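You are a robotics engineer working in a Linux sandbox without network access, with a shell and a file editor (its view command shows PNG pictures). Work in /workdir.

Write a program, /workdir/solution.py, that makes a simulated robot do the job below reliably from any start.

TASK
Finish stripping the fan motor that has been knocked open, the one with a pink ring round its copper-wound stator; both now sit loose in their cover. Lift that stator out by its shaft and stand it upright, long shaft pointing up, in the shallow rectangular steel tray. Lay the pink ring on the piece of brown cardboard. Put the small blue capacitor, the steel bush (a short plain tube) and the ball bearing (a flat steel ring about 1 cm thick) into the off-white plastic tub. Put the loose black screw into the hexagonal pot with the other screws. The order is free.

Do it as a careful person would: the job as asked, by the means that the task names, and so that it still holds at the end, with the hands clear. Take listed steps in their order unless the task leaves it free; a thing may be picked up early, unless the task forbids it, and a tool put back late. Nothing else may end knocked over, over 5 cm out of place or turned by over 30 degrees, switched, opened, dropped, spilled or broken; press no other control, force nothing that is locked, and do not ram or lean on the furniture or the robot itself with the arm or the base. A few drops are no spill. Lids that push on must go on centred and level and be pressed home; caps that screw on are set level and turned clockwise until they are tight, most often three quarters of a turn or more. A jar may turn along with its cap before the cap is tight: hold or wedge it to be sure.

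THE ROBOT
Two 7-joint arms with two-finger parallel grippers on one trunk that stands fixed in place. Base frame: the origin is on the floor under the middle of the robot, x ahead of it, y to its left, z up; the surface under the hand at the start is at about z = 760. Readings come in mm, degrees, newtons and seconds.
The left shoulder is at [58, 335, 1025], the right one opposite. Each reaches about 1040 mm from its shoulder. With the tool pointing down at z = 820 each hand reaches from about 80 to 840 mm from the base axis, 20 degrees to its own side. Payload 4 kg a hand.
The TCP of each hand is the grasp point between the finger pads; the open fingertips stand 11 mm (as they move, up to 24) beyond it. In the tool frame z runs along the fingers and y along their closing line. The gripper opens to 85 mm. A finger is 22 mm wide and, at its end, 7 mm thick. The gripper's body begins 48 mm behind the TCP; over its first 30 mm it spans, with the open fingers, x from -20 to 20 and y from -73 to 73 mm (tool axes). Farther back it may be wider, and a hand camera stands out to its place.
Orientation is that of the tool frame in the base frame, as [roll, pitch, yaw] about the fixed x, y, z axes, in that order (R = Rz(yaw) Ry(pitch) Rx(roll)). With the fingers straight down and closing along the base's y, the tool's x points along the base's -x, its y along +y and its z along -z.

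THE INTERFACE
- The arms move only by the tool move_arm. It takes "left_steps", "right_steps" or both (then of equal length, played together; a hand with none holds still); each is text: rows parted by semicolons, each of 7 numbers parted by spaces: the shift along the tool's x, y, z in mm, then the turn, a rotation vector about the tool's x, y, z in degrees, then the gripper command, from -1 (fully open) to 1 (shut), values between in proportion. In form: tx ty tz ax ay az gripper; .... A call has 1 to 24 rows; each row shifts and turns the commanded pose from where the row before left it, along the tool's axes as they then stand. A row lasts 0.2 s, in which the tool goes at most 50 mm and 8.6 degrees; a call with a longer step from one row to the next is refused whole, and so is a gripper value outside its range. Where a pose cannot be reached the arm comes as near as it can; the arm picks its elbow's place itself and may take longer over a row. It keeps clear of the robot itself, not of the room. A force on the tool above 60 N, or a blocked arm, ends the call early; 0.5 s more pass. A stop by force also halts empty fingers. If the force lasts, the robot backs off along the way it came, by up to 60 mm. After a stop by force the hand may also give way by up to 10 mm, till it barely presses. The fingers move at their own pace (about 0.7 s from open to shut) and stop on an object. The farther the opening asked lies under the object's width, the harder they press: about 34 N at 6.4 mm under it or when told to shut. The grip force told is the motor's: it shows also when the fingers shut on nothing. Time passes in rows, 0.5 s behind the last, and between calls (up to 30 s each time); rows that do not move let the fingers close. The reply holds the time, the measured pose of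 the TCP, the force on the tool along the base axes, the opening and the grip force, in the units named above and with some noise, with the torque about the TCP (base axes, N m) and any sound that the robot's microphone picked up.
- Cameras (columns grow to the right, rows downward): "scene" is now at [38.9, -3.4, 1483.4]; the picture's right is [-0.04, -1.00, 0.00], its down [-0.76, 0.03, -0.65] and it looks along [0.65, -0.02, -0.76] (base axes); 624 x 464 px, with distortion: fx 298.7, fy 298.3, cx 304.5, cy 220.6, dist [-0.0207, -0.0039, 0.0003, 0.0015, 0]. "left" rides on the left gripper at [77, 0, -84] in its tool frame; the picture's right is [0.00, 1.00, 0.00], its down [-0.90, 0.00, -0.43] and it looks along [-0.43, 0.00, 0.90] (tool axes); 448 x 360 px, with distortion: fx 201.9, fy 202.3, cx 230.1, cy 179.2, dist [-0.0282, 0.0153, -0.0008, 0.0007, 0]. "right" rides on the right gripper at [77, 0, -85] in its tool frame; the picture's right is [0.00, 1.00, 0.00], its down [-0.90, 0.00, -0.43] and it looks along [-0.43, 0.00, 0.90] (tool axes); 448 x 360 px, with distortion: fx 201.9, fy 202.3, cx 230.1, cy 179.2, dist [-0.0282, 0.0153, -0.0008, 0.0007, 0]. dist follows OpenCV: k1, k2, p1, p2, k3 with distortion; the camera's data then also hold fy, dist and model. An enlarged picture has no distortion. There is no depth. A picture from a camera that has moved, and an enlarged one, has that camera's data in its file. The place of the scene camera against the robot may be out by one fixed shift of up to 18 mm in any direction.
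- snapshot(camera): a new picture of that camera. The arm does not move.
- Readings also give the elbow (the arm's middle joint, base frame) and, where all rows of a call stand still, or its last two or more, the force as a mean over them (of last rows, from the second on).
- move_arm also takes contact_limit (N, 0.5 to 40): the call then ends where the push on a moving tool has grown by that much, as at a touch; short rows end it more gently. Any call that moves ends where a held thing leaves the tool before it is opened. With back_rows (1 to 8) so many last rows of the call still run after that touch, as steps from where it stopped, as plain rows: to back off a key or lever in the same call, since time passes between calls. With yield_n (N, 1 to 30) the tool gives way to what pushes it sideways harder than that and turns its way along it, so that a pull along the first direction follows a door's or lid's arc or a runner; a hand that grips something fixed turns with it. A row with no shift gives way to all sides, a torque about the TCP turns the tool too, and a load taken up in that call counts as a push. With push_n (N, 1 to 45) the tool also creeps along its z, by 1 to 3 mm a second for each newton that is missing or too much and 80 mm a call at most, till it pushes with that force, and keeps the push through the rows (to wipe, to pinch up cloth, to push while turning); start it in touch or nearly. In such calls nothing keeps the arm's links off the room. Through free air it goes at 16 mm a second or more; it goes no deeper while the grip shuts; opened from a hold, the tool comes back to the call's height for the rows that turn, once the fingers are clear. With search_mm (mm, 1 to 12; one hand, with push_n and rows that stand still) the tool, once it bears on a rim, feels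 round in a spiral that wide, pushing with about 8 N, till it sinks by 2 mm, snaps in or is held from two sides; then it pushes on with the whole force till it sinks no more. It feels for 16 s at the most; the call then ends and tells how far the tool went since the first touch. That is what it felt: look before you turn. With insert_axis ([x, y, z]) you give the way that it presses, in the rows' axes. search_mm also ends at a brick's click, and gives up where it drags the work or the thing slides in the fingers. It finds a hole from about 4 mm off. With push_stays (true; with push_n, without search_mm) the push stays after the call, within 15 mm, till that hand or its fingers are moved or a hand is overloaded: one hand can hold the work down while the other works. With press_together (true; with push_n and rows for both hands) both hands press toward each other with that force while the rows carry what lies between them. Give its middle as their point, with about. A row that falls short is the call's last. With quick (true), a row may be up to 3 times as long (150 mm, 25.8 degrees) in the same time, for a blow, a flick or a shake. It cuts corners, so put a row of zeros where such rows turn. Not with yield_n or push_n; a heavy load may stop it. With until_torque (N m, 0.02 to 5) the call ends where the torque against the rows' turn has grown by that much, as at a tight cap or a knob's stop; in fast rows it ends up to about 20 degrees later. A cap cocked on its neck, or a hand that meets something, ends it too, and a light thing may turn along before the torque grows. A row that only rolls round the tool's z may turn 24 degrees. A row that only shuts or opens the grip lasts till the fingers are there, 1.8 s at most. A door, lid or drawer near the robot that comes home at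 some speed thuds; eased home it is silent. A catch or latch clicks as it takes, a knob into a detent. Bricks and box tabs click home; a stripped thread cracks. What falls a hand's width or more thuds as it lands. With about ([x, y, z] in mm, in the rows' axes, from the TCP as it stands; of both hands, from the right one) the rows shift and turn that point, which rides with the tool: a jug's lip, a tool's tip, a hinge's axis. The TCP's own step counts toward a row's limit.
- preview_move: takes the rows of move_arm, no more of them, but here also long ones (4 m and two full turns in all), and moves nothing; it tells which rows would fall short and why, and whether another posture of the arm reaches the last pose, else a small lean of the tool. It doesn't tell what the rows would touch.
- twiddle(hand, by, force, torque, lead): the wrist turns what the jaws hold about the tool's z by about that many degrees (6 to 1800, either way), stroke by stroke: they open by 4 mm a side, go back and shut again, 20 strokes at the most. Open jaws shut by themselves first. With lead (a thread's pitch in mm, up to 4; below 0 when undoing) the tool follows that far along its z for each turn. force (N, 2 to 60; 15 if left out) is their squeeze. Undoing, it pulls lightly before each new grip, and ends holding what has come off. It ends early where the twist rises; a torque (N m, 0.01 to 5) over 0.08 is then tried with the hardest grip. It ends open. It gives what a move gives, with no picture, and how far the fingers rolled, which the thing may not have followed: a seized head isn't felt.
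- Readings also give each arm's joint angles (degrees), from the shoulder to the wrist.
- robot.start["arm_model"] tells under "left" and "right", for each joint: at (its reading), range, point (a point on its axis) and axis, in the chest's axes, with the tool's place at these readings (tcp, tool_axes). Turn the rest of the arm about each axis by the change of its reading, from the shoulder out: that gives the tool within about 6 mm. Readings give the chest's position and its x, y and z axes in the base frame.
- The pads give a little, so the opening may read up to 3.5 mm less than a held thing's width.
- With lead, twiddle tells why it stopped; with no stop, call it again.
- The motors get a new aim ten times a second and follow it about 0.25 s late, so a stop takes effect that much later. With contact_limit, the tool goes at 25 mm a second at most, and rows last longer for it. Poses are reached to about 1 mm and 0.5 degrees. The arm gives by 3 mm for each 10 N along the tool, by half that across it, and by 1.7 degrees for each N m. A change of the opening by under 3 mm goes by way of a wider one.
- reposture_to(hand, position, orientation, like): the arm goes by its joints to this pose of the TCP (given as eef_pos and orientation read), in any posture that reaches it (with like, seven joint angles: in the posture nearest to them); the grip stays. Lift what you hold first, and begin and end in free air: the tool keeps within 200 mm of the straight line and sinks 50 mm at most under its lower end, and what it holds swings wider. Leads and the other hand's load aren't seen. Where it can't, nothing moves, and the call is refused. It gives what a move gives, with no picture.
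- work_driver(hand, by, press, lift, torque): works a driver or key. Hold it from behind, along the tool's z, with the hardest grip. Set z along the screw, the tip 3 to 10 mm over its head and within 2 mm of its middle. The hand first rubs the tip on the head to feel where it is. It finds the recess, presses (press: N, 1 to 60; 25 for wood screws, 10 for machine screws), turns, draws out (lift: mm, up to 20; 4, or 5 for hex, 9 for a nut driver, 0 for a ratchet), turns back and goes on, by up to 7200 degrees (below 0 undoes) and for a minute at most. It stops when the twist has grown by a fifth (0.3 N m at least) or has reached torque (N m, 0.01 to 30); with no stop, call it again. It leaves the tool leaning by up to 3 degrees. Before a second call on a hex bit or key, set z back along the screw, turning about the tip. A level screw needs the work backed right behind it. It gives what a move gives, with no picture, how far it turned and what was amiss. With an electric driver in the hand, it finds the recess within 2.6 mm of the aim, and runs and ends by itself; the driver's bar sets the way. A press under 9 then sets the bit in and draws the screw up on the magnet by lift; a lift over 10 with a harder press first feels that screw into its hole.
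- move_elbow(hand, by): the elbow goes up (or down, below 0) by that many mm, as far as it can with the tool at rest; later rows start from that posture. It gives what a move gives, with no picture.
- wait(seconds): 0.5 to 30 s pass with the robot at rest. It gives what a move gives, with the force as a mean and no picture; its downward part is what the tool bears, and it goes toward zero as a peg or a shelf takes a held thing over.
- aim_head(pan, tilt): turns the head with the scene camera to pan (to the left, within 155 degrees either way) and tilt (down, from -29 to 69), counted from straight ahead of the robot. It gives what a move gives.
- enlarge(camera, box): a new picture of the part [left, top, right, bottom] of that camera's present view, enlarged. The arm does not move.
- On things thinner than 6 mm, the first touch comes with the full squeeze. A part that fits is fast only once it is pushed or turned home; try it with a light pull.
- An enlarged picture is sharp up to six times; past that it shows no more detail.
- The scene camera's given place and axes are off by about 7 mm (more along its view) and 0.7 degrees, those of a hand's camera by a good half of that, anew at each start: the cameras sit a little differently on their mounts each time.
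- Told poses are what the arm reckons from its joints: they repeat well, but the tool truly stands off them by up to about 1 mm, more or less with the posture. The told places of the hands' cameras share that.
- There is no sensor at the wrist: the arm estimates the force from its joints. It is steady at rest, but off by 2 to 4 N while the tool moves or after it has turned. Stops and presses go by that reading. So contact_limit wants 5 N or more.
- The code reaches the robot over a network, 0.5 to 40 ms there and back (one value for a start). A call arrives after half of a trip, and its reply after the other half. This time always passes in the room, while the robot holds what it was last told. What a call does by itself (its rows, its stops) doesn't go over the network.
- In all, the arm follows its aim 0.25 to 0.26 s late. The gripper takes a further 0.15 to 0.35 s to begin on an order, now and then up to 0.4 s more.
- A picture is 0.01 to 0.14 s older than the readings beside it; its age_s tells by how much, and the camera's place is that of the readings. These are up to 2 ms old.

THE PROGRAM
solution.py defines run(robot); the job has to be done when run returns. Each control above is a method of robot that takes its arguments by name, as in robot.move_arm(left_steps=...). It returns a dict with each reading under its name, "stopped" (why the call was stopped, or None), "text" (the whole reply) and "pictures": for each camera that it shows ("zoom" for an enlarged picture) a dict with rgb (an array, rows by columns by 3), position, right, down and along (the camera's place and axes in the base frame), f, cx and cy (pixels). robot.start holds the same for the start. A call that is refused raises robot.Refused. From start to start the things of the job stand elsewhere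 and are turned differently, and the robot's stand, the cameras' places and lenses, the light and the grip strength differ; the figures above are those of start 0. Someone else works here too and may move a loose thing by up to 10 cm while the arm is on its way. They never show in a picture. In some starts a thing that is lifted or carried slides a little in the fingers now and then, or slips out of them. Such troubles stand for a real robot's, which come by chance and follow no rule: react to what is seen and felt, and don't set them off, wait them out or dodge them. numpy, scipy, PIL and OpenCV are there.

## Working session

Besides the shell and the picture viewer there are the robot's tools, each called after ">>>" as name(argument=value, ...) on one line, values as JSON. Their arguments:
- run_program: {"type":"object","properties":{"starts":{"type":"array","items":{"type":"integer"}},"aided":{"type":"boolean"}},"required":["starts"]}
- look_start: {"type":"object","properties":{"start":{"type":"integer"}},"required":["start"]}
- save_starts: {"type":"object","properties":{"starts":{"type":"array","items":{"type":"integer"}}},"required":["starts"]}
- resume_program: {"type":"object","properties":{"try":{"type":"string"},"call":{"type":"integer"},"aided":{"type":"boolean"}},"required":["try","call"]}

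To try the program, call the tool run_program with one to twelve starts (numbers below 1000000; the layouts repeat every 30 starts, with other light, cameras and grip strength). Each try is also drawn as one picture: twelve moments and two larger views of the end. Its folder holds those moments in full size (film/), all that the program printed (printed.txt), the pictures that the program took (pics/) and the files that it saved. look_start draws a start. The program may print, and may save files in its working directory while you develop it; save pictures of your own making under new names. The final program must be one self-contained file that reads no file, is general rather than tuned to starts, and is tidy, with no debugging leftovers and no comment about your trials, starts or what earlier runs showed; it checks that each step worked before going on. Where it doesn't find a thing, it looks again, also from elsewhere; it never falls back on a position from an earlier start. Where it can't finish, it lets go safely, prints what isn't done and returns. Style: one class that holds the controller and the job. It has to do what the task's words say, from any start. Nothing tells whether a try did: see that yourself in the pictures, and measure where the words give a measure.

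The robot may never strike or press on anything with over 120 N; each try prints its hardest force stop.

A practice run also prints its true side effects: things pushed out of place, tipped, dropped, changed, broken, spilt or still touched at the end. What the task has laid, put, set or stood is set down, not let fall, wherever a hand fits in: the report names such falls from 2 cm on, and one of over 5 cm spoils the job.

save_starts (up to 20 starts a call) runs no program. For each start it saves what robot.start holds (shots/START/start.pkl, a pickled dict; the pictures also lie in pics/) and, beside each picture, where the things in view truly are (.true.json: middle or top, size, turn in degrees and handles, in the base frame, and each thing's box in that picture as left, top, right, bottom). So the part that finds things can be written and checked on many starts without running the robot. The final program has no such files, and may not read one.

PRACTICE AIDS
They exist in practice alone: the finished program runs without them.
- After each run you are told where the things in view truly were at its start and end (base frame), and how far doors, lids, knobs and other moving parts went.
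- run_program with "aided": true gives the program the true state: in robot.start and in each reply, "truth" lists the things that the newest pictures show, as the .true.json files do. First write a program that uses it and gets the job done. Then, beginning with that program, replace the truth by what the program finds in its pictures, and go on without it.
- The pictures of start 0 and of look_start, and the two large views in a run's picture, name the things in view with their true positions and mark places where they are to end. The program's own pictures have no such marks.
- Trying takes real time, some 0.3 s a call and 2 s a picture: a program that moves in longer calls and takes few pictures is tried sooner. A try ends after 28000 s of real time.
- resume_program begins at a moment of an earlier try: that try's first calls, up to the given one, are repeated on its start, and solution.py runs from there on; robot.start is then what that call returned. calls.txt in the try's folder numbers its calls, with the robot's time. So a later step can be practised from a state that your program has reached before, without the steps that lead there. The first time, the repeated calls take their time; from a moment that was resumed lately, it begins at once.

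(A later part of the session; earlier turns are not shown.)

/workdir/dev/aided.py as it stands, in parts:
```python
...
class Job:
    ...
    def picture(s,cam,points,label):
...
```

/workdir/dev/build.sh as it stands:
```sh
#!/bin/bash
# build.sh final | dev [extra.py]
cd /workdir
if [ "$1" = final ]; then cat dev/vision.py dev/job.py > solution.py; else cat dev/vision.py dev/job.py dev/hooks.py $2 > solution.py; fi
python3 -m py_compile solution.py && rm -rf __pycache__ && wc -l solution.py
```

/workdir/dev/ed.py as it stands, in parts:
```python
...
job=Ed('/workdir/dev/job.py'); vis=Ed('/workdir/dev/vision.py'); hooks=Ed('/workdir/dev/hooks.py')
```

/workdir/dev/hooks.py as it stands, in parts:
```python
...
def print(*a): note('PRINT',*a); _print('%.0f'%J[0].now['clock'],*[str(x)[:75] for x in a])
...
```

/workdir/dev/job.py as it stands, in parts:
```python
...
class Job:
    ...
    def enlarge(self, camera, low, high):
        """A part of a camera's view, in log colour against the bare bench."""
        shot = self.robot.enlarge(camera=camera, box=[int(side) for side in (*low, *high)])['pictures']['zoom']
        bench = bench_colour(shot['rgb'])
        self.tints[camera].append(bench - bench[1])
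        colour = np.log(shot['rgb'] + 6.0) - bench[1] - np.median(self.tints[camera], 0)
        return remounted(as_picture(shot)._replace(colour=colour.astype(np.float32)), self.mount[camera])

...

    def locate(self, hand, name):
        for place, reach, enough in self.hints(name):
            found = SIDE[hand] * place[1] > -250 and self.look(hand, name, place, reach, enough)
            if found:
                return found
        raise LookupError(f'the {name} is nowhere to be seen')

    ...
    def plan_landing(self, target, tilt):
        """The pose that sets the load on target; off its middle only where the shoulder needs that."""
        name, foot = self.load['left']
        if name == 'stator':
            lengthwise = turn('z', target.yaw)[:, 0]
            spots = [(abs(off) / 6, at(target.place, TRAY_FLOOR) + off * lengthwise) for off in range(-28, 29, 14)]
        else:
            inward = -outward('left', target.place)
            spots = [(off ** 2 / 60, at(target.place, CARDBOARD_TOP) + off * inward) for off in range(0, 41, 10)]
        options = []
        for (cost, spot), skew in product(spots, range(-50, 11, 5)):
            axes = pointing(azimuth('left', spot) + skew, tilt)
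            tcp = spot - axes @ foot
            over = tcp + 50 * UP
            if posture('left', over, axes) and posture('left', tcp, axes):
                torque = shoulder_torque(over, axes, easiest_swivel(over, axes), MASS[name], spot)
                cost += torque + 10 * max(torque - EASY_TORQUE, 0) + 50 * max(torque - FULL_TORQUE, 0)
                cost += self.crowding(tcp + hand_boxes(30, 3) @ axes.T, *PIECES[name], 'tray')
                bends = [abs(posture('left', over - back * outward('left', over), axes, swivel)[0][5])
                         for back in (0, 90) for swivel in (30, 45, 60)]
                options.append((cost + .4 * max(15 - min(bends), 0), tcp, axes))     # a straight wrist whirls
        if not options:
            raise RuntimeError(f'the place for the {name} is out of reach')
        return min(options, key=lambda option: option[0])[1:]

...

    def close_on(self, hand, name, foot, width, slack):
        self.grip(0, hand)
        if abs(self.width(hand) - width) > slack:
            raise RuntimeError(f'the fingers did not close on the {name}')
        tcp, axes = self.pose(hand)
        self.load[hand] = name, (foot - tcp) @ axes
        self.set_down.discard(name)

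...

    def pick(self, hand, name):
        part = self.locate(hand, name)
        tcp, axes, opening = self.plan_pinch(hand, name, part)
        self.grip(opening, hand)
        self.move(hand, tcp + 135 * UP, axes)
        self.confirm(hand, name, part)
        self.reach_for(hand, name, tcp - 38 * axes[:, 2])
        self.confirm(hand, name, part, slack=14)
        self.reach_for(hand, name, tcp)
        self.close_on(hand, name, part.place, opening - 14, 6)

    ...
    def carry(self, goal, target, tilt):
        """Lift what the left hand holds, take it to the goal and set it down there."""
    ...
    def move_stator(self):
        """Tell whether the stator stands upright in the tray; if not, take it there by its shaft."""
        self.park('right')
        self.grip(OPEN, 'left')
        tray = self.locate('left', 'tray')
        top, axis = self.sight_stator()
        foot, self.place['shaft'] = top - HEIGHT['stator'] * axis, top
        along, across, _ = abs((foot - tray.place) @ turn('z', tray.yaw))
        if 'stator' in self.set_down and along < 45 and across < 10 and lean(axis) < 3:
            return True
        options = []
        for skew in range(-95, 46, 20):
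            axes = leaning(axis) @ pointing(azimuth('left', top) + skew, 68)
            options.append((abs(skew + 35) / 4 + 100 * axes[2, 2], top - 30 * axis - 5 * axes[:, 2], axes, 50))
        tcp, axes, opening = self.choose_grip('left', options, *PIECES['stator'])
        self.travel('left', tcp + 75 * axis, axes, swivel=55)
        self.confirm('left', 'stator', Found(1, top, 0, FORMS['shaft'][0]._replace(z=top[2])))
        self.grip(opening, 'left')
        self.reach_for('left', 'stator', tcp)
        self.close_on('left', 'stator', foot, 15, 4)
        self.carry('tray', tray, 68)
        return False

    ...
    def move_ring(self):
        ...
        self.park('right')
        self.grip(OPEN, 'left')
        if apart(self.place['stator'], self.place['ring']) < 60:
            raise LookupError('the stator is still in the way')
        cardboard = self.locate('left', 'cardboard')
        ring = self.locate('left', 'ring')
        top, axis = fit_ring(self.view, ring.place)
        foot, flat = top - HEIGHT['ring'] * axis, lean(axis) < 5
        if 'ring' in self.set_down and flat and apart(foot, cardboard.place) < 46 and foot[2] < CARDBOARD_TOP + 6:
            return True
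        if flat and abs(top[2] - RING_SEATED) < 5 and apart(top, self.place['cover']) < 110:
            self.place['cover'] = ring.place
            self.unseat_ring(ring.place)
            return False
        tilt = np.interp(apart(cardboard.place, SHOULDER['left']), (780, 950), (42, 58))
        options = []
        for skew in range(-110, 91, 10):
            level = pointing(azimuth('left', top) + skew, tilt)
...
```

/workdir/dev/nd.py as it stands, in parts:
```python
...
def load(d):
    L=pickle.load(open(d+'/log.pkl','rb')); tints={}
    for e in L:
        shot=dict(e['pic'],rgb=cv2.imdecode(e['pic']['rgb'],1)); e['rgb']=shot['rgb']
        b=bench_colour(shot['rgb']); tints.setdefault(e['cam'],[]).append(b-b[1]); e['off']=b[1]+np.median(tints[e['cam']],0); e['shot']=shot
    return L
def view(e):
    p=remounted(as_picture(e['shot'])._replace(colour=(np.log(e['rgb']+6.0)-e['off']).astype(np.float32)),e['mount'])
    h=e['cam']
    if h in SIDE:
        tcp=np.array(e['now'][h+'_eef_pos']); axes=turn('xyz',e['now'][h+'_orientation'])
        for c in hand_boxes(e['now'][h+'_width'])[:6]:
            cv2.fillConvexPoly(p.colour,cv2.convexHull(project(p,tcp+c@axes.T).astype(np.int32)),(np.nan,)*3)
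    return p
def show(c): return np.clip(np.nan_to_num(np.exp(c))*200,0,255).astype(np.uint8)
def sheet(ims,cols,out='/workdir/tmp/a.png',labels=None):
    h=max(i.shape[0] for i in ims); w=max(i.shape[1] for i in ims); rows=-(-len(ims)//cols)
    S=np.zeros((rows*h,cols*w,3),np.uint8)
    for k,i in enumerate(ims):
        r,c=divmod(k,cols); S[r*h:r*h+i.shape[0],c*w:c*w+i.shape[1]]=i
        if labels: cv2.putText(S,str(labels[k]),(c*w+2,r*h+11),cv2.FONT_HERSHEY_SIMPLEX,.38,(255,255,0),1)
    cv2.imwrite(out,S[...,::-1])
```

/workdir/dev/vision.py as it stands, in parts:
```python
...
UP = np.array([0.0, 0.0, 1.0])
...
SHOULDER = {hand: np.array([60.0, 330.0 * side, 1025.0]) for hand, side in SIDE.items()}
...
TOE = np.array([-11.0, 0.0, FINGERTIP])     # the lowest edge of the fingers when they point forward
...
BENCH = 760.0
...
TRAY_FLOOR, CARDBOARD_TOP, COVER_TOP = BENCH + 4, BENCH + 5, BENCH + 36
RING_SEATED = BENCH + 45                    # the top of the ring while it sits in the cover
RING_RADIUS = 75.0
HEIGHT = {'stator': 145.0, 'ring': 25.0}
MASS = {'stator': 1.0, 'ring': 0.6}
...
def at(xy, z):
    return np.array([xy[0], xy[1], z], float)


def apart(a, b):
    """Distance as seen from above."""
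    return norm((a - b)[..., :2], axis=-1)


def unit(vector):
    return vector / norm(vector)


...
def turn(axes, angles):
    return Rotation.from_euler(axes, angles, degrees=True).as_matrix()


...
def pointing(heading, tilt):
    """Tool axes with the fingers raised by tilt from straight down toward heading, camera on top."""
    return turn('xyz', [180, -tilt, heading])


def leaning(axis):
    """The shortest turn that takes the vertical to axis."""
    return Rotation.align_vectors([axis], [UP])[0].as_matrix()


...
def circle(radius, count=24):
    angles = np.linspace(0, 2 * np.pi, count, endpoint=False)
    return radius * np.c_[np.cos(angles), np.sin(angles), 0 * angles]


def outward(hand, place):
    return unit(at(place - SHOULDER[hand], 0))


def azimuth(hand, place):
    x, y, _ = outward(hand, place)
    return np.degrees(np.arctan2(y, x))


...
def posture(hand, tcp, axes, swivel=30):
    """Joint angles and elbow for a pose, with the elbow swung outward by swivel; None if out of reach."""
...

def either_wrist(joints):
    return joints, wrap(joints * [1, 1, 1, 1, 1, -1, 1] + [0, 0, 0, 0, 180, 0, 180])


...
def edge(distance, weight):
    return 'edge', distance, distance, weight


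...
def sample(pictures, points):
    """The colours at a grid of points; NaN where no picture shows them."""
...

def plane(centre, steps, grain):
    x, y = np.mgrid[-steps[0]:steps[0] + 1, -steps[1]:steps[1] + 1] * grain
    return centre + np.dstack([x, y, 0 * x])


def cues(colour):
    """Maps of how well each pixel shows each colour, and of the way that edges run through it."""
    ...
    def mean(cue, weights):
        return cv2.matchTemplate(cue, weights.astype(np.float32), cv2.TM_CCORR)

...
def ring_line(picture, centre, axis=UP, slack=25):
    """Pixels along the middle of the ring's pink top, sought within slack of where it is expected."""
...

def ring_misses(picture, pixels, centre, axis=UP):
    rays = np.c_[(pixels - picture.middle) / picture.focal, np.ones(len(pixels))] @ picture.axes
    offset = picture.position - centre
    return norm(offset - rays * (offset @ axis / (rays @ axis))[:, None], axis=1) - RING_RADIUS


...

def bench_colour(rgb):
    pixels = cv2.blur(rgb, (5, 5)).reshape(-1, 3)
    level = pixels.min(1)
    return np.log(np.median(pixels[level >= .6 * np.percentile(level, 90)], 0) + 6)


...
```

```bash
cd /workdir; cat dev/hooks.py; cat dev/ed.py; cat dev/x_inject.py; ls runs | tail -30
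```

```text
# ======== development hooks (never part of the final file) ========
import pickle, time, sys, traceback
np.set_printoptions(precision=1,suppress=True,linewidth=200)
NAMES=dict(stator='burnt fan stator',tray='parts tray',ring='old fan rotor ring',cardboard='cardboard piece',capacitor='old capacitor',tub='plastic tub',bush='steel bush',bearing='ball bearing',screw='thick cover screw',pot='hexagonal pot',cover='rewound fan bottom cover')
OUT=open('trace.txt','w'); TR={}; LOG=[]; J=[]; _print=print
def note(*a): _print('%6.1f'%(J[0].now['clock'] if J else 0),*a,file=OUT,flush=True)
def print(*a): note('PRINT',*a); _print('%.0f'%J[0].now['clock'],*[str(x)[:75] for x in a])
def callers(): return [f.name for f in traceback.extract_stack() if hasattr(Job,f.name) and f.name not in('run','persist','move','move_together','enlarge','photograph')]
class Spy:
    def __init__(s,robot): s._r=robot; s.start=robot.start; s.Refused=robot.Refused; s.fix()
    def fix(s):
        if s.start.get('clock',1)>0: s.start=dict(s._r.wait(seconds=.5),pictures={h:s._r.snapshot(camera=h)['pictures'][h] for h in SIDE})
    def __getattr__(s,name):
        def call(**k):
            if name=='move_arm': tamper(k)
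            try: rep=getattr(s._r,name)(**k)
            except s.Refused as e: note('REFUSED',name,e); raise
            if 'clock' in rep and 'left_eef_pos' in rep: J[0].now=rep
            held=[v[0] for v in J[0].load.values()]
            for t in rep.get('truth') or []:
                for key,n in NAMES.items():
                    if t['name']==n and not (key=='tray' and 'top' not in t):
                        c=np.array(t.get('centre',t.get('top')))
                        if key in TR and norm(c-TR[key]['c'])>3: note('HELD' if key in held else 'MOVED',key,TR[key]['c'],c,'tilt',t.get('tilt'),*[('in hand',(c-J[0].pose(h)[0])@J[0].pose(h)[1]) for h,v in J[0].load.items() if v[0]==key])
                        TR[key]=dict(t,c=c)
            if name=='enlarge':
                LOG.append(dict(pic=rep['pictures']['zoom'],cam=k['camera'],label=callers(),truth=dict(TR),mount=J[0].mount[k['camera']].copy(),finds=[],now={a:v for a,v in J[0].now.items() if a not in('pictures','truth','text','arm_model')}))
            elif 'clock' in rep:
                J[0].now=rep
                for h in SIDE:
                    if h+'_steps' in k or k.get('hand')==h: note('   ',name[:6],'/'.join(callers()[-2:]),h[0],rep[h+'_eef_pos'],'F',rep[h+'_contact_force'],'w',rep[h+'_width'],rep[h+'_grip_force'],'q',np.round(rep[h+'_joint angles']).astype(int),'Ez %.0f'%rep[h+'_elbow'][2],('STOP '+rep['stopped'][:80]) if rep['stopped'] else '',*['SHORT' for a in rep if 'out of reach' in a])
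            return rep
        return call
_find=find
def find(pictures,forms,centre,reach,barred=(),unseen=3):
    f=_find(pictures,forms,centre,reach,barred,unseen); k=[n for n in FORMS if any(g.size==f.form.size for g in FORMS[n])][0]; t=TR.get('stator' if k=='shaft' else k)
    if callers()[-1]!='check_hold' or f.score>.3: note('FIND',k,callers()[-1],'#%d'%(len(LOG)-1),'score %.2f'%f.score,f.place,'yaw %.0f'%f.yaw,f.form.size,'off %.1f'%apart(f.place,at(centre,0)),*(('err',(f.place-t['c'])[:2]) if t else ()))
    LOG[-1]['finds'].append((k,f.score,f.place,f.yaw,np.array(centre),reach)); return f
def traced(name,show=lambda r:r,owner=None):
    fn=getattr(owner,name) if owner else globals()[name]
    def g(*a,**k):
        t=time.process_time(); r=fn(*a,**k); note(name.upper(),show(r),'%.1fs'%(time.process_time()-t)); return r
    setattr(owner,name,g) if owner else globals().__setitem__(name,g)
def ht(r): return (r[0],Rotation.from_matrix(r[1]).as_euler('xyz',degrees=True),*r[2:])
traced('fit_mount',lambda r:(np.round(r[0],2).tolist(),r[1],r[1]-TR['ring']['c'] if TR else '')); traced('fit_ring',lambda r:(r[0],'lean %.1f'%lean(r[1])))
_rm=ring_misses
def ring_misses(*a):
    r=_rm(*a)
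    if sys._getframe(1).f_code.co_name=='check_hold': note('DROOP',len(r),'%.1f'%np.percentile(abs(r),80) if len(r) else '','tilt',TR.get('ring',{}).get('tilt'))
    return r
traced('unlike',lambda r:int(r.sum()))
for n in('choose_grip','plan_landing'): traced(n,ht,Job)
traced('plan_route',owner=Job); traced('sight_stator',lambda r:(r[0],'lean %.1f'%lean(r[1])),Job)
def restore(j):
    import glob
    j.overview=j.survey(); tr=TR['tray']['c']; ca=TR['cardboard']['c']
    for f in sorted(glob.glob(RUNS+'/log.pkl'))[::-1]:
        L=pickle.load(open(f,'rb')); t=L[-1]['truth']
        if 'tray' in t and norm(t['tray']['c']-tr)<4 and norm(t['cardboard']['c']-ca)<4: break
    for e in L: j.mount[e['cam']]=e['mount']
    for k,v in {**t,**TR}.items(): j.place[k]=v['c'].astype(float)
    j.place['shaft']=j.place['stator']; note('RESTORED',f)
def tamper(k): pass
def script(j): j.run()
def run(robot):
    t=time.time(); j=Job(Spy(robot)); J.append(j)
    try: script(j)
    finally:
        for e in LOG: e['pic']=dict(e['pic'],rgb=cv2.imencode('.png',e['pic']['rgb'])[1])
        pickle.dump(LOG,open('log.pkl','wb')); _print('real %.0f'%(time.time()-t))
class Ed:
    def __init__(e,p): e.p=p; e.s=open(p).read()
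    def __call__(e,a,b,n=1):
        assert e.s.count(a)==n,(a,e.s.count(a)); e.s=e.s.replace(a,b); open(e.p,'w').write(e.s)
    def between(e,a,b,new):
        i=e.s.index(a); k=e.s.index(b,i+1); e.s=e.s[:i]+new+e.s[k:]; open(e.p,'w').write(e.s)
job=Ed('/workdir/dev/job.py'); vis=Ed('/workdir/dev/vision.py'); hooks=Ed('/workdir/dev/hooks.py')
# practice only: let things go at chosen moments
PLAN={}; CNT={}
def tamper(k):
    j=J[0]
    if not PLAN:
        r=np.random.default_rng(int(abs(j.robot.start['left_eef_pos'][0]*10+j.robot.start['right_eef_pos'][1]*1000)))
        for n in r.choice(list(PARTS)[1:],2,replace=False): PLAN[n]=('deliver',int(r.choice([1,2,2])),r.uniform(.1,.7))
        PLAN['stator']=('carry',int(r.choice([1,3,3])),r.uniform(0,.4)); PLAN['ring']=('carry',int(r.choice([1,3,3])),r.uniform(0,.3)); note('PLAN',PLAN)
    for h,(n,_) in j.load.items():
        if n in PLAN and h+'_steps' in k and PLAN[n][0] in callers():
            CNT[n]=CNT.get(n,0)+1
            if CNT[n]==PLAN[n][1]:
                rows=k[h+'_steps'].split(';'); i=int(PLAN[n][2]*len(rows)); g='%.3f'%(1-2*(j.width(h)+9)/85)
                rows=rows[:i]+[' '.join(x.split()[:6]+[g]) for x in (rows[i:]+['0 0 0 0 0 0 0']*4)[:4]]+['0 0 0 0 0 0 '+g]*2+['0 0 0 0 0 0 1']*5
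                k[h+'_steps']=';'.join(rows[:24]); note('INJECT',n,i)
013_start10
013_start11
013_start12
013_start13
013_start17
013_start2
013_start3
013_start5
013_start6
013_start8
013_start9
014_start5
015_start10
016_start14
016_start15
016_start16
016_start18
016_start19
016_start32
017_start11
017_start7
018_start10
018_start32
018_start7
019_start15
019_start31
019_start33
019_start40
019_start43
019_start47
```

```bash
cd /workdir; for s in 15 31 33 40 43 47; do echo "== $s"; f=$(find runs/019_start$s -name trace.txt); grep -E 'PRINT|DROOP|INJECT|REFUSED' $f | cut -c1-150; done; ls runs/019_start15
```

```text
== 15
 171.4 INJECT bush 2
 175.1 PRINT the load has left the fingers
 199.5 INJECT capacitor 1
 203.2 PRINT the load has left the fingers
 262.1 INJECT stator 2
 265.6 PRINT the shaft has slid too far through the fingers
 414.6 INJECT ring 0
 417.9 DROOP 39 21.8 tilt 4
 422.1 PRINT the load has left the fingers
 457.0 DROOP 26 5.5 tilt 13
 463.5 DROOP 33 8.0 tilt 1
 504.9 PRINT Done.
== 31
 128.2 INJECT bearing 3
 132.5 PRINT the load has left the fingers
 223.6 INJECT capacitor 5
 228.0 PRINT the load has left the fingers
 254.8 INJECT stator 2
 258.5 PRINT the shaft has slid too far through the fingers
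 401.7 INJECT ring 0
 404.8 DROOP 36 21.5 tilt 0
 410.7 DROOP 23 35.2 tilt 18
 410.7 PRINT the ring droops in the fingers
 440.0 DROOP 31 0.8 tilt 0
 442.6 DROOP 31 1.0 tilt 0
 474.9 PRINT Done.
== 33
 139.9 PRINT the load has left the fingers
 161.6 INJECT bearing 3
 165.7 PRINT the load has left the fingers
 223.6 PRINT the load has left the fingers
 281.8 INJECT capacitor 1
 285.4 PRINT the load has left the fingers
 353.3 INJECT stator 4
 357.5 PRINT the load has left the fingers
 485.9 INJECT ring 0
 489.2 DROOP 39 19.5 tilt 3
 493.1 PRINT the load has left the fingers
 525.0 DROOP 34 6.8 tilt 8
 531.1 DROOP 32 12.9 tilt 7
 562.6 PRINT Done.
== 40
 167.6 INJECT bush 2
 171.3 PRINT the load has left the fingers
 226.8 INJECT capacitor 0
 230.3 PRINT the load has left the fingers
 293.8 INJECT stator 5
 298.2 PRINT the load has left the fingers
 346.7 PRINT the shaft has slid too far through the fingers
 525.5 DROOP 34 2.3 tilt 0
 526.5 INJECT ring 3
 530.7 PRINT the load has left the fingers
 565.7 PRINT the load has left the fingers
 601.7 PRINT the hand met something on its way to the ring
 623.5 PRINT the hand met something on its way to the ring
 652.4 DROOP 34 3.8 tilt 13
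 656.2 DROOP 31 8.2 tilt 11
 689.6 PRINT Done.
== 43
 136.0 INJECT bearing 4
 140.3 PRINT the load has left the fingers
 229.3 INJECT capacitor 0
 232.5 PRINT the load has left the fingers
 297.3 INJECT stator 6
 302.1 PRINT the load has left the fingers
 443.6 INJECT ring 0
 446.7 DROOP 38 22.5 tilt 0
 446.7 PRINT the ring droops in the fingers
 476.3 DROOP 36 43.0 tilt 1
 476.3 PRINT the ring droops in the fingers
 505.5 DROOP 36 11.0 tilt 4
 509.5 DROOP 28 7.1 tilt 4
 553.8 PRINT Done.
== 47
  91.8 PRINT the screw is no longer where it was
 157.4 INJECT bearing 12
 163.4 PRINT the load has left the fingers
 222.6 INJECT bush 4
 226.7 PRINT the load has left the fingers
 286.8 INJECT stator 2
 290.3 PRINT the shaft has slid too far through the fingers
 436.9 DROOP 34 3.6 tilt 1
 438.0 INJECT ring 0
 441.3 PRINT the load has left the fingers
 470.9 DROOP 32 5.9 tilt 19
 474.4 DROOP 34 7.5 tilt 6
 514.8 PRINT Done.
calls.txt
film
film.png
log.pkl
pics
printed.txt
solution.py
trace.txt
```

```bash
cd /workdir; awk '$1>455 && $1<482' runs/019_start43/trace.txt | cut -c1-190; echo ======; awk '$1>585 && $1<657' runs/019_start40/trace.txt | cut -c1-170 | grep -v 'travel\|hover'
```

```text
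 455.7     move_a hover/travel l [816.2, 75.5, 999.9] F [0.1, -1.3, 0.3] w 85.1 0.0 q [  6  60 -51  35  49  68 -16] Ez 1240 
 455.7 FIND cardboard look #71 score 0.88 [937.7  35.4 765. ] yaw 16 (200, 130) off 1.2 err [0.7 2.4]
 459.7     move_a hover/travel l [397.7, 56.2, 999.4] F [0.3, -1.5, -0.2] w 85.1 0.0 q [-30  14 -80 122  41  28 -39] Ez 1434 
 459.7 FIND ring look #72 score 0.88 [501.7 -24.2 821. ] yaw -3 (160, 160) off 1.7 err [0.7 1.8]
 459.7 FIT_RING (array([501.9, -24.5, 820.6]), 'lean 0.0') 0.0s
 459.7 CHOOSE_GRIP (array([429.4,  -8.9, 818.1]), array([180. , -55.7, -98.7]), 30) 0.0s
 461.2     move_a move_ring/grip l [397.8, 56.3, 999.4] F [0.8, -1.9, -0.1] w 29.6 0.1 q [-30  14 -80 122  41  28 -39] Ez 1434 
 467.6     repost travel/reposture l [429.6, -9.3, 999.9] F [1.7, 0.9, 0.7] w 29.6 0.1 q [-31  54 -76 106  -1  33  74] Ez 1277 
 469.3     move_a move_ring/travel l [428.2, -9.4, 878.1] F [2.0, 1.0, 2.4] w 29.6 0.1 q [-27  67 -67 111   6  21  80] Ez 1196 
 469.3 FIND ring glance #73 score 0.62 [501.1 -25.8 820.6] yaw -3 (160, 160) off 1.6 err [0.1 0.2]
 472.5     move_a move_ring/reach_for l [429.1, -8.9, 818.6] F [-0.1, -0.9, -0.5] w 29.6 0.0 q [-26  74 -63 111  10  17  83] Ez 1148 
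 474.4     move_a close_on/grip l [429.0, -9.0, 818.7] F [-0.4, -0.4, -0.9] w 12.5 27.4 q [-26  74 -63 111  10  17  83] Ez 1148 
 476.3 HELD ring [502. -24. 808.] [501. -25. 841.] tilt 1 ('in hand', array([ -6.5, -74. ,  10.6]))
 476.3     move_a carry/shift l [428.7, -8.6, 852.6] F [-0.2, -0.9, -7.2] w 12.5 27.7 q [-27  70 -65 111   8  19  81] Ez 1176 
 476.3 DROOP 36 43.0 tilt 1
 476.3 PRINT the ring droops in the fingers
 479.0 MOVED ring [501. -25. 841.] [502. -25. 809.] tilt 1
 479.0     move_a let_go l [428.7, -8.8, 819.5] F [0.7, 1.2, -2.7] w 12.5 27.7 q [-26  73 -63 111  11  16  83] Ez 1151 STOP stopped in row 11 (left hand): the force on the tool changed by as
 480.4     move_a let_go/grip l [428.6, -8.6, 819.5] F [0.6, -0.5, 0.5] w 20.1 0.0 q [-26  74 -63 111  10  17  83] Ez 1148 
======
 586.2 FIND ring look #83 score 0.74 [574.9  33.  787. ] yaw -3 (160, 160) off 19.6 err [ 4.9 -7. ]
 587.6 FIND ring look #84 score 0.75 [574.6  32.  787. ] yaw -3 (160, 160) off 0.9 err [ 4.6 -8. ]
 587.6 FIT_RING (array([572. ,  40.8, 800.5]), 'lean 11.7') 0.0s
 587.6 CHOOSE_GRIP (array([509.1,  79.9, 798.8]), array([ 178.2,  -65. , -117.9]), 30) 0.0s
 589.3     move_a move_ring/grip l [460.1, 97.7, 1000.2] F [0.8, -0.1, -0.7] w 29.6 0.0 q [-32  23 -80 118  55  36 -51] Ez 1414 
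 601.7     move_a move_ring/reach_for l [511.9, 84.0, 829.3] F [-0.2, 0.7, 0.3] w 30.0 0.0 q [-24  80 -57  72  -3  71 111] Ez 1100 STOP stopped in row 8 (left hand): the 
 601.7 PRINT the hand met something on its way to the ring
 603.7     move_a let_go/rise l [511.5, 84.8, 1000.3] F [0.0, 0.6, -1.3] w 29.6 0.1 q [-26  66 -63  70 -10  80 100] Ez 1204 
 605.3     move_a move_ring/grip l [511.5, 84.8, 1000.2] F [0.0, 0.3, -1.1] w 85.1 0.1 q [-26  66 -63  70 -10  80 100] Ez 1204 
 609.2 FIND cardboard look #85 score 0.88 [948.8 172.7 765. ] yaw 172 (200, 130) off 2.5 err [ 0.8 -0.3]
 612.4 FIND ring look #86 score 0.76 [575.3  33.4 787. ] yaw -3 (160, 160) off 1.5 err [ 5.3 -6.6]
 612.4 FIT_RING (array([572.9,  41.4, 800.3]), 'lean 11.6') 0.0s
 612.4 CHOOSE_GRIP (array([526.9,  99.1, 793.5]), array([-172.6,  -64.5, -145.7]), 30) 0.0s
 613.9     move_a move_ring/grip l [460.4, 97.4, 999.4] F [0.2, 1.2, -0.5] w 30.0 0.1 q [ 20   6 -11 119   4  23  -4] Ez 1443 
 623.5     move_a move_ring/reach_for l [532.8, 106.7, 840.9] F [0.7, -0.4, 0.2] w 30.0 0.2 q [-12  84 -54  43   0 102 122] Ez 1071 STOP stopped in row 5 (left hand): the
 623.5 PRINT the hand met something on its way to the ring
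 625.3     move_a let_go/rise l [532.9, 107.3, 1000.0] F [0.1, 1.2, -2.1] w 30.0 0.1 q [-11  72 -57  40  -7 110 111] Ez 1157 
 626.9     move_a move_ring/grip l [532.9, 107.2, 999.9] F [0.2, 1.2, -1.9] w 85.1 0.0 q [-11  72 -57  40  -7 110 111] Ez 1157 
 633.9 FIND cardboard look #87 score 0.88 [948.5 172.5 765. ] yaw 172 (200, 130) off 0.3 err [ 0.5 -0.5]
 637.0 FIND ring look #88 score 0.76 [575.1  32.2 787. ] yaw -3 (160, 160) off 1.2 err [ 5.1 -7.8]
 637.0 FIT_RING (array([572.5,  40.8, 800.9]), 'lean 11.8') 0.0s
 637.0 CHOOSE_GRIP (array([502.4,  18.8, 810.6]), array([161.3, -59.2, -53.8]), 30) 0.0s
 638.5     move_a move_ring/grip l [460.7, 99.7, 999.9] F [0.3, 0.5, -3.2] w 30.0 0.0 q [-17  11 -53 118  25  25 -23] Ez 1439 
 648.8     move_a move_ring/reach_for l [503.2, 18.1, 810.1] F [0.4, 1.1, 1.3] w 30.0 0.0 q [-32  78 -61 118  13  -8  64] Ez 1114 
 650.1 MOVED ring [570.  40. 788.] [571.  37. 788.] tilt 12
 650.1 MOVED cover [501. -76. 787.] [498. -81. 787.] tilt 12
 650.1     move_a close_on/grip l [503.5, 18.6, 809.8] F [0.7, 2.3, 0.1] w 12.6 29.5 q [-32  79 -61 118  13  -8  64] Ez 1114 
 652.4 HELD ring [571.  37. 788.] [571.  36. 843.] tilt 13 ('in hand', array([ -5.3, -73.1,  10.3]))
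 652.4 MOVED cover [498. -81. 787.] [496. -85. 778.] tilt 0
 652.4     move_a carry/shift l [502.5, 18.2, 864.7] F [0.9, 0.6, -6.7] w 12.6 29.8 q [-33  71 -65 119  10  -4  61] Ez 1165 
 652.4 DROOP 34 3.8 tilt 13
 652.4 PLAN_LANDING (array([880.5, 129.9, 786.8]), array([180. , -53.5, -50. ])) 0.2s
 652.4 PLAN_ROUTE [700.6 125.9 864.3] 0.1s
 653.5     move_a move_ring/carry l [502.5, 18.2, 864.4] F [0.9, 0.5, -6.3] w 12.6 29.3 q [-33  71 -65 119  10  -4  61] Ez 1165 
 656.2 HELD ring [571.  36. 842.] [764. 163. 844.] tilt 11 ('in hand', array([ -9.6, -72.6,  21. ]))
 656.2     move_a move_ring/carry l [700.9, 125.4, 864.2] F [-1.5, 0.9, -4.9] w 12.6 29.7 q [-29  62 -53  98   7   0  55] Ez 1227 
 656.2 DROOP 31 8.2 tilt 11
 656.2 FIND cardboard glance #91 score 0.56 [947.5 173.2 765. ] yaw 172 (200, 130) off 1.2 err [-0.5  0.2]
 656.2 PLAN_LANDING (array([880.5, 129.9, 786.8]), array([180. , -53.5, -50. ])) 0.2s
```

```bash
cd /workdir; cat dev/nd.py; cat dev/pv.py; python3 dev/pv.py 200 019_start43:74 019_start43:70
```

```text
# helpers for the new log format
import sys,glob,pickle
sys.path.insert(0,'/workdir/dev')
exec(open('/workdir/dev/vision.py').read())
np.set_printoptions(precision=1,suppress=True,linewidth=200)
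def load(d):
    L=pickle.load(open(d+'/log.pkl','rb')); tints={}
    for e in L:
        shot=dict(e['pic'],rgb=cv2.imdecode(e['pic']['rgb'],1)); e['rgb']=shot['rgb']
        b=bench_colour(shot['rgb']); tints.setdefault(e['cam'],[]).append(b-b[1]); e['off']=b[1]+np.median(tints[e['cam']],0); e['shot']=shot
    return L
def view(e):
    p=remounted(as_picture(e['shot'])._replace(colour=(np.log(e['rgb']+6.0)-e['off']).astype(np.float32)),e['mount'])
    h=e['cam']
    if h in SIDE:
        tcp=np.array(e['now'][h+'_eef_pos']); axes=turn('xyz',e['now'][h+'_orientation'])
        for c in hand_boxes(e['now'][h+'_width'])[:6]:
            cv2.fillConvexPoly(p.colour,cv2.convexHull(project(p,tcp+c@axes.T).astype(np.int32)),(np.nan,)*3)
    return p
def show(c): return np.clip(np.nan_to_num(np.exp(c))*200,0,255).astype(np.uint8)
def sheet(ims,cols,out='/workdir/tmp/a.png',labels=None):
    h=max(i.shape[0] for i in ims); w=max(i.shape[1] for i in ims); rows=-(-len(ims)//cols)
    S=np.zeros((rows*h,cols*w,3),np.uint8)
    for k,i in enumerate(ims):
        r,c=divmod(k,cols); S[r*h:r*h+i.shape[0],c*w:c*w+i.shape[1]]=i
        if labels: cv2.putText(S,str(labels[k]),(c*w+2,r*h+11),cv2.FONT_HERSHEY_SIMPLEX,.38,(255,255,0),1)
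    cv2.imwrite(out,S[...,::-1])
exec(open('/workdir/dev/nd.py').read())
ims=[];lab=[];C={}
for a in sys.argv[2:]:
    d,i=a.split(':'); L=C.get(d) or C.setdefault(d,load('/workdir/runs/'+d)); e=L[int(i)]; p=view(e); im=e['rgb'].copy()
    if e['finds']:
        k,s,pl=e['finds'][0][:3]; t=e['truth'].get('stator' if k=='shaft' else k); c=at(t['c'],pl[2]) if t else pl
        r=max(FORMS[k][0].size)/2+float(sys.argv[1]); q=project(p,c+circle(r)); lo=np.maximum(q.min(0),0).astype(int); hi=q.max(0).astype(int)
        cv2.circle(im,tuple(project(p,pl).astype(int).tolist()),3,(255,0,0),-1); im2=im[lo[1]:hi[1],lo[0]:hi[0]]; im=im2 if min(im2.shape[:2])>10 else im
    k=260/max(im.shape[:2]); ims.append(cv2.resize(im,None,fx=k,fy=k,interpolation=cv2.INTER_AREA)); lab.append(a[4:])
sheet(ims,min(len(ims),6),labels=lab)
```

```bash
cd /workdir; cat > tmp/d.py <<'E'
exec(open('/workdir/dev/nd.py').read())
ims=[];lab=[]
for d in sorted(glob.glob('runs/019_*')):
    L=load(d)
    for i,e in enumerate(L):
        if 'check_hold' in e['label'] and 'move_ring' in e['label']:
            im=show(view(e).colour); k=300/max(im.shape[:2]); ims.append(cv2.resize(im,None,fx=k,fy=k,interpolation=cv2.INTER_AREA)); lab.append('%s:%d t%.0f'%(d[-7:],i,e['now']['clock']))
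sheet(ims,5,labels=lab)
E
python3 tmp/d.py
```

```text
(no output)
```

View /workdir/tmp/a.png

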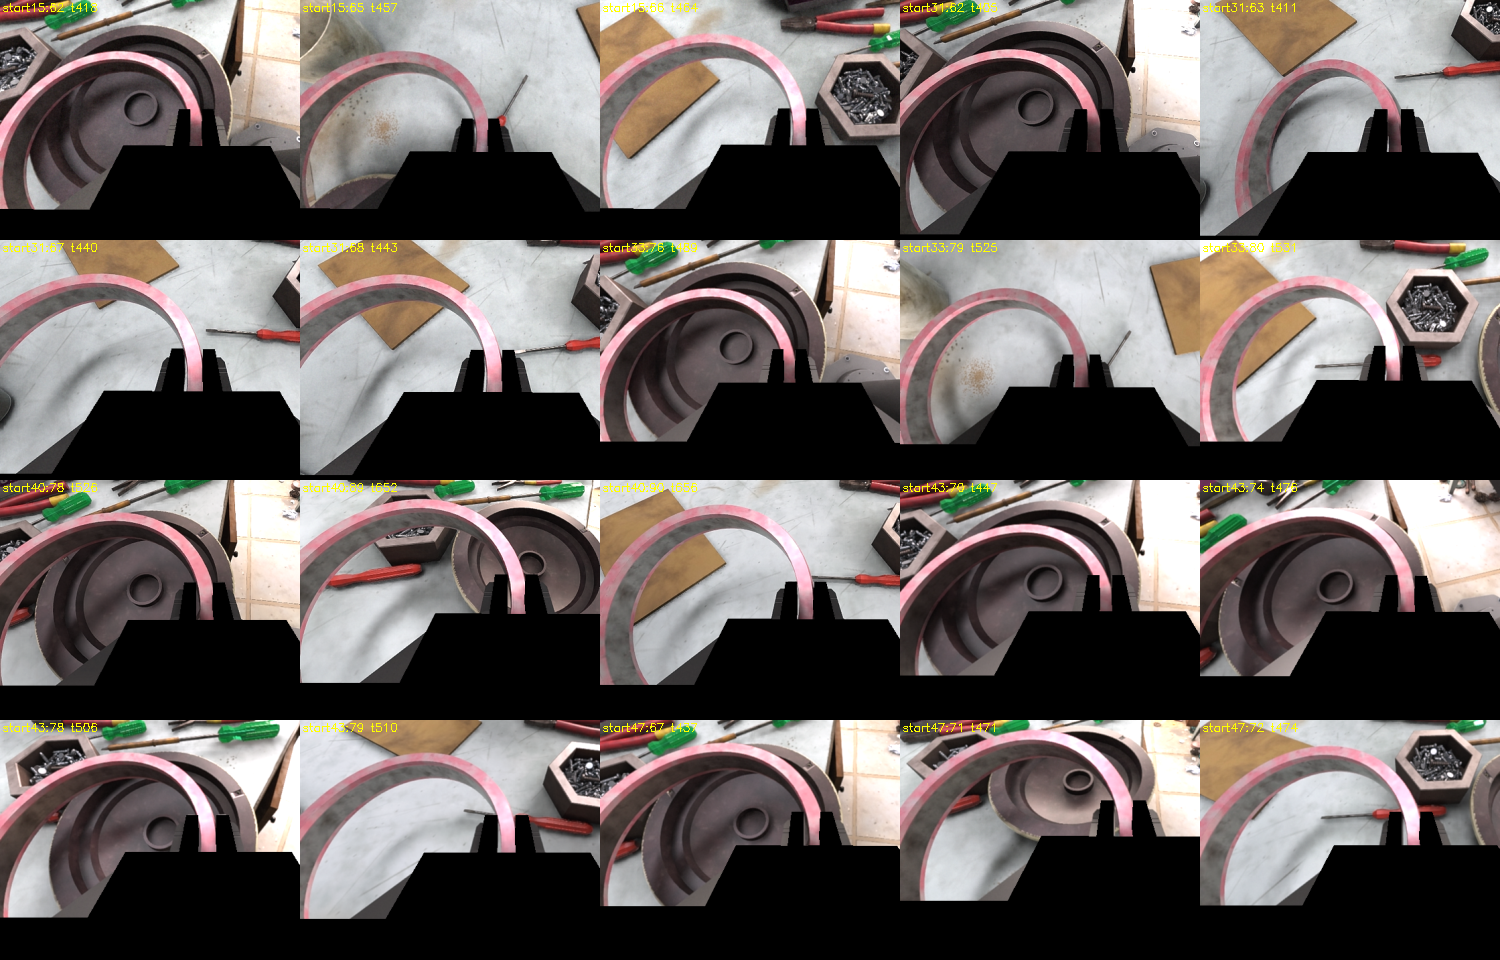

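```bash
cd /workdir; cat > tmp/d.py <<'E'
exec(open('/workdir/dev/nd.py').read())
import re
ims=[];lab=[]
for d in sorted(glob.glob('runs/01[6-9]_*')):
    try: L=load(d)
    except Exception as x: continue
    T=open(d+'/trace.txt').read().split('\n')
    for i,e in enumerate(L):
        if 'check_hold' in e['label'] and 'move_ring' in e['label']:
            t=e['now']['clock']
            prev=[l for l in T if l and float(l.split()[0])<=t+.05]
            num=lambda l:[float(x) for x in re.findall(r'-?\d+\.?\d*',l)]
            fr=num([l for l in prev if 'FIT_RING' in l][-1]); cg=num([l for l in prev if 'CHOOSE_GRIP' in l][-1]); dr=[l for l in prev if 'DROOP' in l]
            tcp=np.array(e['now']['left_eef_pos']); axes=turn('xyz',e['now']['left_orientation'])
            tilt=np.interp(apart(e['truth']['cardboard']['c'],SHOULDER['left']),(780,950),(42,58))
            level=pointing(0,tilt); reach=RING_RADIUS*level[:,1]-level[:,1]+9*unit(at(level[:,2],0))-level@TOE
            foot=-reach@level; axis=axes@level[2]; top=tcp+axes@foot+25*axis
            v=view(e); radii=RING_RADIUS+np.arange(-50,50,1.)
            pts=top+(circle(1,90)@leaning(axis).T)[:,None]*radii[:,None]
            col=sample([v],pts); c=cues(col)
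            b=slice(50-20,50+20); seen=c['seen'][:,b].min(1)>0
            s=(c['pink'][seen][:,b].sum(1)>3).mean()
            m=abs(ring_misses(v,ring_line(v,top,axis,slack=45),top,axis))
            m2=abs(ring_misses(v,ring_line(v,top,axis,slack=30),top,axis))
            print(d[5:],i,dr[-1][7:] if dr else '','| n',seen.sum(),'frac %.2f'%s,'p50 %.0f p65 %.0f p80 %.0f'%tuple(np.percentile(m,[50,65,80])),'| s30 p80 %.0f'%np.percentile(m2,80))
            ims.append(np.hstack([show(col),np.dstack([c['pink']*255]*3).astype(np.uint8)])); lab.append('%s:%d'%(d[-2:],i))
sheet(ims,7,labels=lab)
E
python3 tmp/d.py
```

```text
019_start15 62 DROOP 39 21.8 tilt 4 | n 25 frac 1.00 p50 12 p65 16 p80 20 | s30 p80 20
019_start15 65 DROOP 26 5.5 tilt 13 | n 28 frac 1.00 p50 4 p65 4 p80 4 | s30 p80 4
019_start15 66 DROOP 33 8.0 tilt 1 | n 28 frac 1.00 p50 5 p65 5 p80 6 | s30 p80 6
019_start31 62 DROOP 36 21.5 tilt 0 | n 24 frac 1.00 p50 11 p65 15 p80 20 | s30 p80 19
019_start31 63 DROOP 23 35.2 tilt 18 | n 23 frac 0.48 p50 15 p65 23 p80 34 | s30 p80 21
019_start31 67 DROOP 31 0.8 tilt 0 | n 26 frac 1.00 p50 3 p65 3 p80 3 | s30 p80 3
019_start31 68 DROOP 31 1.0 tilt 0 | n 23 frac 1.00 p50 3 p65 3 p80 3 | s30 p80 3
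019_start33 76 DROOP 39 19.5 tilt 3 | n 24 frac 1.00 p50 8 p65 12 p80 17 | s30 p80 17
019_start33 79 DROOP 34 6.8 tilt 8 | n 24 frac 1.00 p50 3 p65 7 p80 14 | s30 p80 14
019_start33 80 DROOP 32 12.9 tilt 7 | n 24 frac 1.00 p50 3 p65 5 p80 18 | s30 p80 18
019_start40 78 DROOP 34 2.3 tilt 0 | n 26 frac 1.00 p50 2 p65 3 p80 3 | s30 p80 3
019_start40 89 DROOP 34 3.8 tilt 13 | n 27 frac 1.00 p50 4 p65 4 p80 5 | s30 p80 5
019_start40 90 DROOP 31 8.2 tilt 11 | n 27 frac 1.00 p50 6 p65 8 p80 9 | s30 p80 9
019_start43 70 DROOP 38 22.5 tilt 0 | n 26 frac 1.00 p50 19 p65 21 p80 23 | s30 p80 23
019_start43 74 DROOP 36 43.0 tilt 1 | n 26 frac 0.85 p50 1 p65 1 p80 42 | s30 p80 1
019_start43 78 DROOP 36 11.0 tilt 4 | n 29 frac 1.00 p50 5 p65 8 p80 11 | s30 p80 11
019_start43 79 DROOP 28 7.1 tilt 4 | n 26 frac 1.00 p50 4 p65 6 p80 9 | s30 p80 9
019_start47 67 DROOP 34 3.6 tilt 1 | n 26 frac 1.00 p50 2 p65 2 p80 2 | s30 p80 2
019_start47 71 DROOP 32 5.9 tilt 19 | n 9 frac 1.00 p50 1 p65 4 p80 7 | s30 p80 7
019_start47 72 DROOP 34 7.5 tilt 6 | n 29 frac 1.00 p50 2 p65 5 p80 9 | s30 p80 8
```

View /workdir/tmp/a.png

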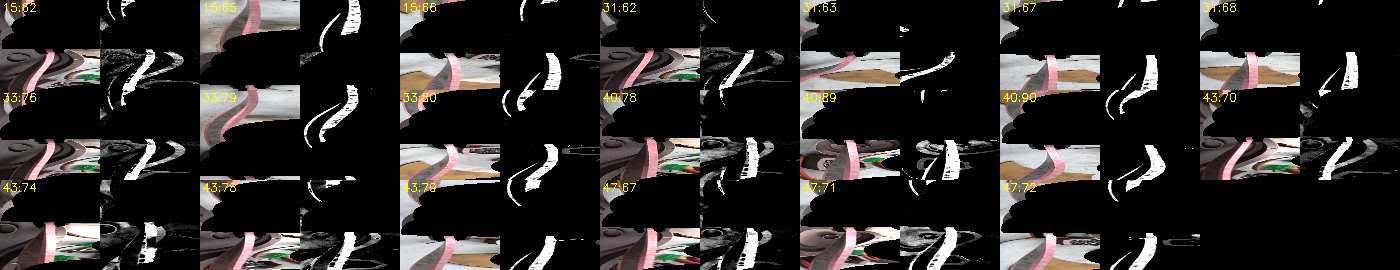

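```bash
cd /workdir; cat > tmp/e.py <<'E'
exec(open('dev/ed.py').read())
job("""ring_line(view, top, axis, slack=45), top, axis))
            if len(misses) < 8 or np.percentile(misses, 80) > 22:""","""ring_line(view, top, axis, slack=35), top, axis))
            if len(misses) < 8 or np.percentile(misses, 65) > 14:""")
job("""            except (RuntimeError, ValueError, LookupError, self.robot.Refused) as trouble:
""","""            except Exception as trouble:        # whatever it was, the load has to be set down
""")
E
python3 tmp/e.py; awk 'length>110 {print FILENAME":"FNR": "length": "$0}' dev/vision.py dev/job.py; python3 -m pyflakes --version; python3 -m pycodestyle --version
```

```text
dev/vision.py:160: 112:     return next((swivel for swivel in range(75, 30, -5) if posture('left', tcp, axes, swivel)[1][2] > 1085), 30)
dev/vision.py:218: 111:     'shaft': [disc(14.4, 149, .4, edge(0, .6), edge(-3.3, 1), ('black', -8, -4.5, .7), ('black', -3, 0, -.7))],
dev/job.py:141: 111:         shot = self.robot.enlarge(camera=camera, box=[int(side) for side in (*low, *high)])['pictures']['zoom']
dev/job.py:282: 111:         """The best of some (cost, tcp, axes, opening) that is in reach, has room and has not failed before."""
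dev/job.py:288: 112:             repeats = sum(norm(tcp - where) < 20 and abs(axes[:, 1] @ line) > .85 for where, line in self.tried)
dev/job.py:322: 115:             spots = [(abs(off) / 6, at(target.place, TRAY_FLOOR) + off * lengthwise) for off in range(-28, 29, 14)]
dev/job.py:325: 113:             spots = [(off ** 2 / 60, at(target.place, CARDBOARD_TOP) + off * inward) for off in range(0, 41, 10)]
dev/job.py:436: 111:         swivel = min(range(-90, 120, 3), key=lambda angle: norm(posture('left', here, axes, angle)[1] - elbow))
dev/job.py:507: 111:             options.append((abs(skew + 35) / 4 + 100 * axes[2, 2], top - 30 * axis - 5 * axes[:, 2], axes, 50))
dev/job.py:560: 114:         if 'ring' in self.set_down and flat and apart(foot, cardboard.place) < 46 and foot[2] < CARDBOARD_TOP + 6:
python3.13: No module named pyflakes
python3.13: No module named pycodestyle
```

```bash
cd /workdir; cat > tmp/e.py <<'E'
exec(open('dev/ed.py').read())
vis("""    return next((swivel for swivel in range(75, 30, -5) if posture('left', tcp, axes, swivel)[1][2] > 1085), 30)
""","""    clear = [swivel for swivel in range(35, 76, 5) if posture('left', tcp, axes, swivel)[1][2] > BENCH + 325]
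    return max(clear, default=30)
""")
vis("""edge(-3.3, 1), ('black', -8, -4.5, .7), ('black', -3, 0, -.7))],""","""edge(-3.3, 1), ('black', -8, -4.5, .7),
                   ('black', -3, 0, -.7))],""")
job("""        shot = self.robot.enlarge(camera=camera, box=[int(side) for side in (*low, *high)])['pictures']['zoom']
""","""        sides = [int(side) for side in (*low, *high)]
        shot = self.robot.enlarge(camera=camera, box=sides)['pictures']['zoom']
""")
job('''"""The best of some (cost, tcp, axes, opening) that is in reach, has room and has not failed before."""''',
    '''"""The best of some (cost, tcp, axes, opening): in reach, with room, and unlike those that failed."""''')
job("""            repeats = sum(norm(tcp - where) < 20 and abs(axes[:, 1] @ line) > .85 for where, line in self.tried)
""","""            repeats = sum(norm(tcp - spot) < 20 and abs(axes[:, 1] @ line) > .85 for spot, line in self.tried)
""")
job("""            lengthwise = turn('z', target.yaw)[:, 0]
            spots = [(abs(off) / 6, at(target.place, TRAY_FLOOR) + off * lengthwise) for off in range(-28, 29, 14)]
""","""            middle, lengthwise = at(target.place, TRAY_FLOOR), turn('z', target.yaw)[:, 0]
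            spots = [(abs(off) / 6, middle + off * lengthwise) for off in range(-28, 29, 14)]
""")
job("""            inward = -outward('left', target.place)
            spots = [(off ** 2 / 60, at(target.place, CARDBOARD_TOP) + off * inward) for off in range(0, 41, 10)]
""","""            middle, inward = at(target.place, CARDBOARD_TOP), -outward('left', target.place)
            spots = [(off ** 2 / 60, middle + off * inward) for off in range(0, 41, 10)]
""")
job("""        swivel = min(range(-90, 120, 3), key=lambda angle: norm(posture('left', here, axes, angle)[1] - elbow))
""","""        swivel = min(range(-90, 120, 3), key=lambda each: norm(posture('left', here, axes, each)[1] - elbow))
""")
job("""            options.append((abs(skew + 35) / 4 + 100 * axes[2, 2], top - 30 * axis - 5 * axes[:, 2], axes, 50))
""","""            tcp = top - 30 * axis - 5 * axes[:, 2]
            options.append((abs(skew + 35) / 4 + 100 * axes[2, 2], tcp, axes, 50))
""")
job("""        if 'ring' in self.set_down and flat and apart(foot, cardboard.place) < 46 and foot[2] < CARDBOARD_TOP + 6:
""","""        resting = apart(foot, cardboard.place) < 46 and foot[2] < CARDBOARD_TOP + 6
        if 'ring' in self.set_down and flat and resting:
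""")
job("pointing(azimuth('left', top) + skew, 68)","pointing(azimuth('left', top) + skew, SHAFT_TILT)")
job("self.carry('tray', tray, 68)","self.carry('tray', tray, SHAFT_TILT)")
vis("""RING_RADIUS = 75.0
""","""RING_RADIUS = 75.0                          # to the middle of its wall
SHAFT_TILT = 68                             # the hand takes the shaft from the side, to reach the tray
""")
vis("""def outward(hand, place):
""",'''def outward(hand, place):
    """The level direction from a shoulder to a place."""
''')
vis("""def either_wrist(joints):
""",'''def either_wrist(joints):
    """Joint angles, and those that give the same pose with the wrist bent the other way."""
''')
vis("""def plane(centre, steps, grain):
""",'''def plane(centre, steps, grain):
    """A level grid of points, grain apart, that runs so many steps to either side of centre."""
''')
vis("""def ring_misses(picture, pixels, centre, axis=UP):
""",'''def ring_misses(picture, pixels, centre, axis=UP):
    """How far outside a ring the rays through some pixels meet its plane."""
''')
vis("""def bench_colour(rgb):
""",'''def bench_colour(rgb):
    """The log colour of the bare bench, which is the light and plain part of any picture."""
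''')
job("""    def close_on(self, hand, name, foot, width, slack):
""",'''    def close_on(self, hand, name, foot, width, slack):
        """Shut the fingers on a thing, check its width and note where its foot is in the hand."""
''')
job("""    def pick(self, hand, name):
""",'''    def pick(self, hand, name):
        """Grip a small part, looking twice on the way down whether it still lies there."""
''')
job("""    def locate(self, hand, name):
""",'''    def locate(self, hand, name):
        """Find a thing exactly with a hand's camera, wherever it has got to."""
''')
E
python3 tmp/e.py; awk 'length>110 {print FILENAME":"FNR": "length": "$0}' dev/vision.py dev/job.py; sed -i "s/np.percentile(abs(r),80)/np.percentile(abs(r),65)/" dev/hooks.py; dev/build.sh dev
```

```text
1116 solution.py
```

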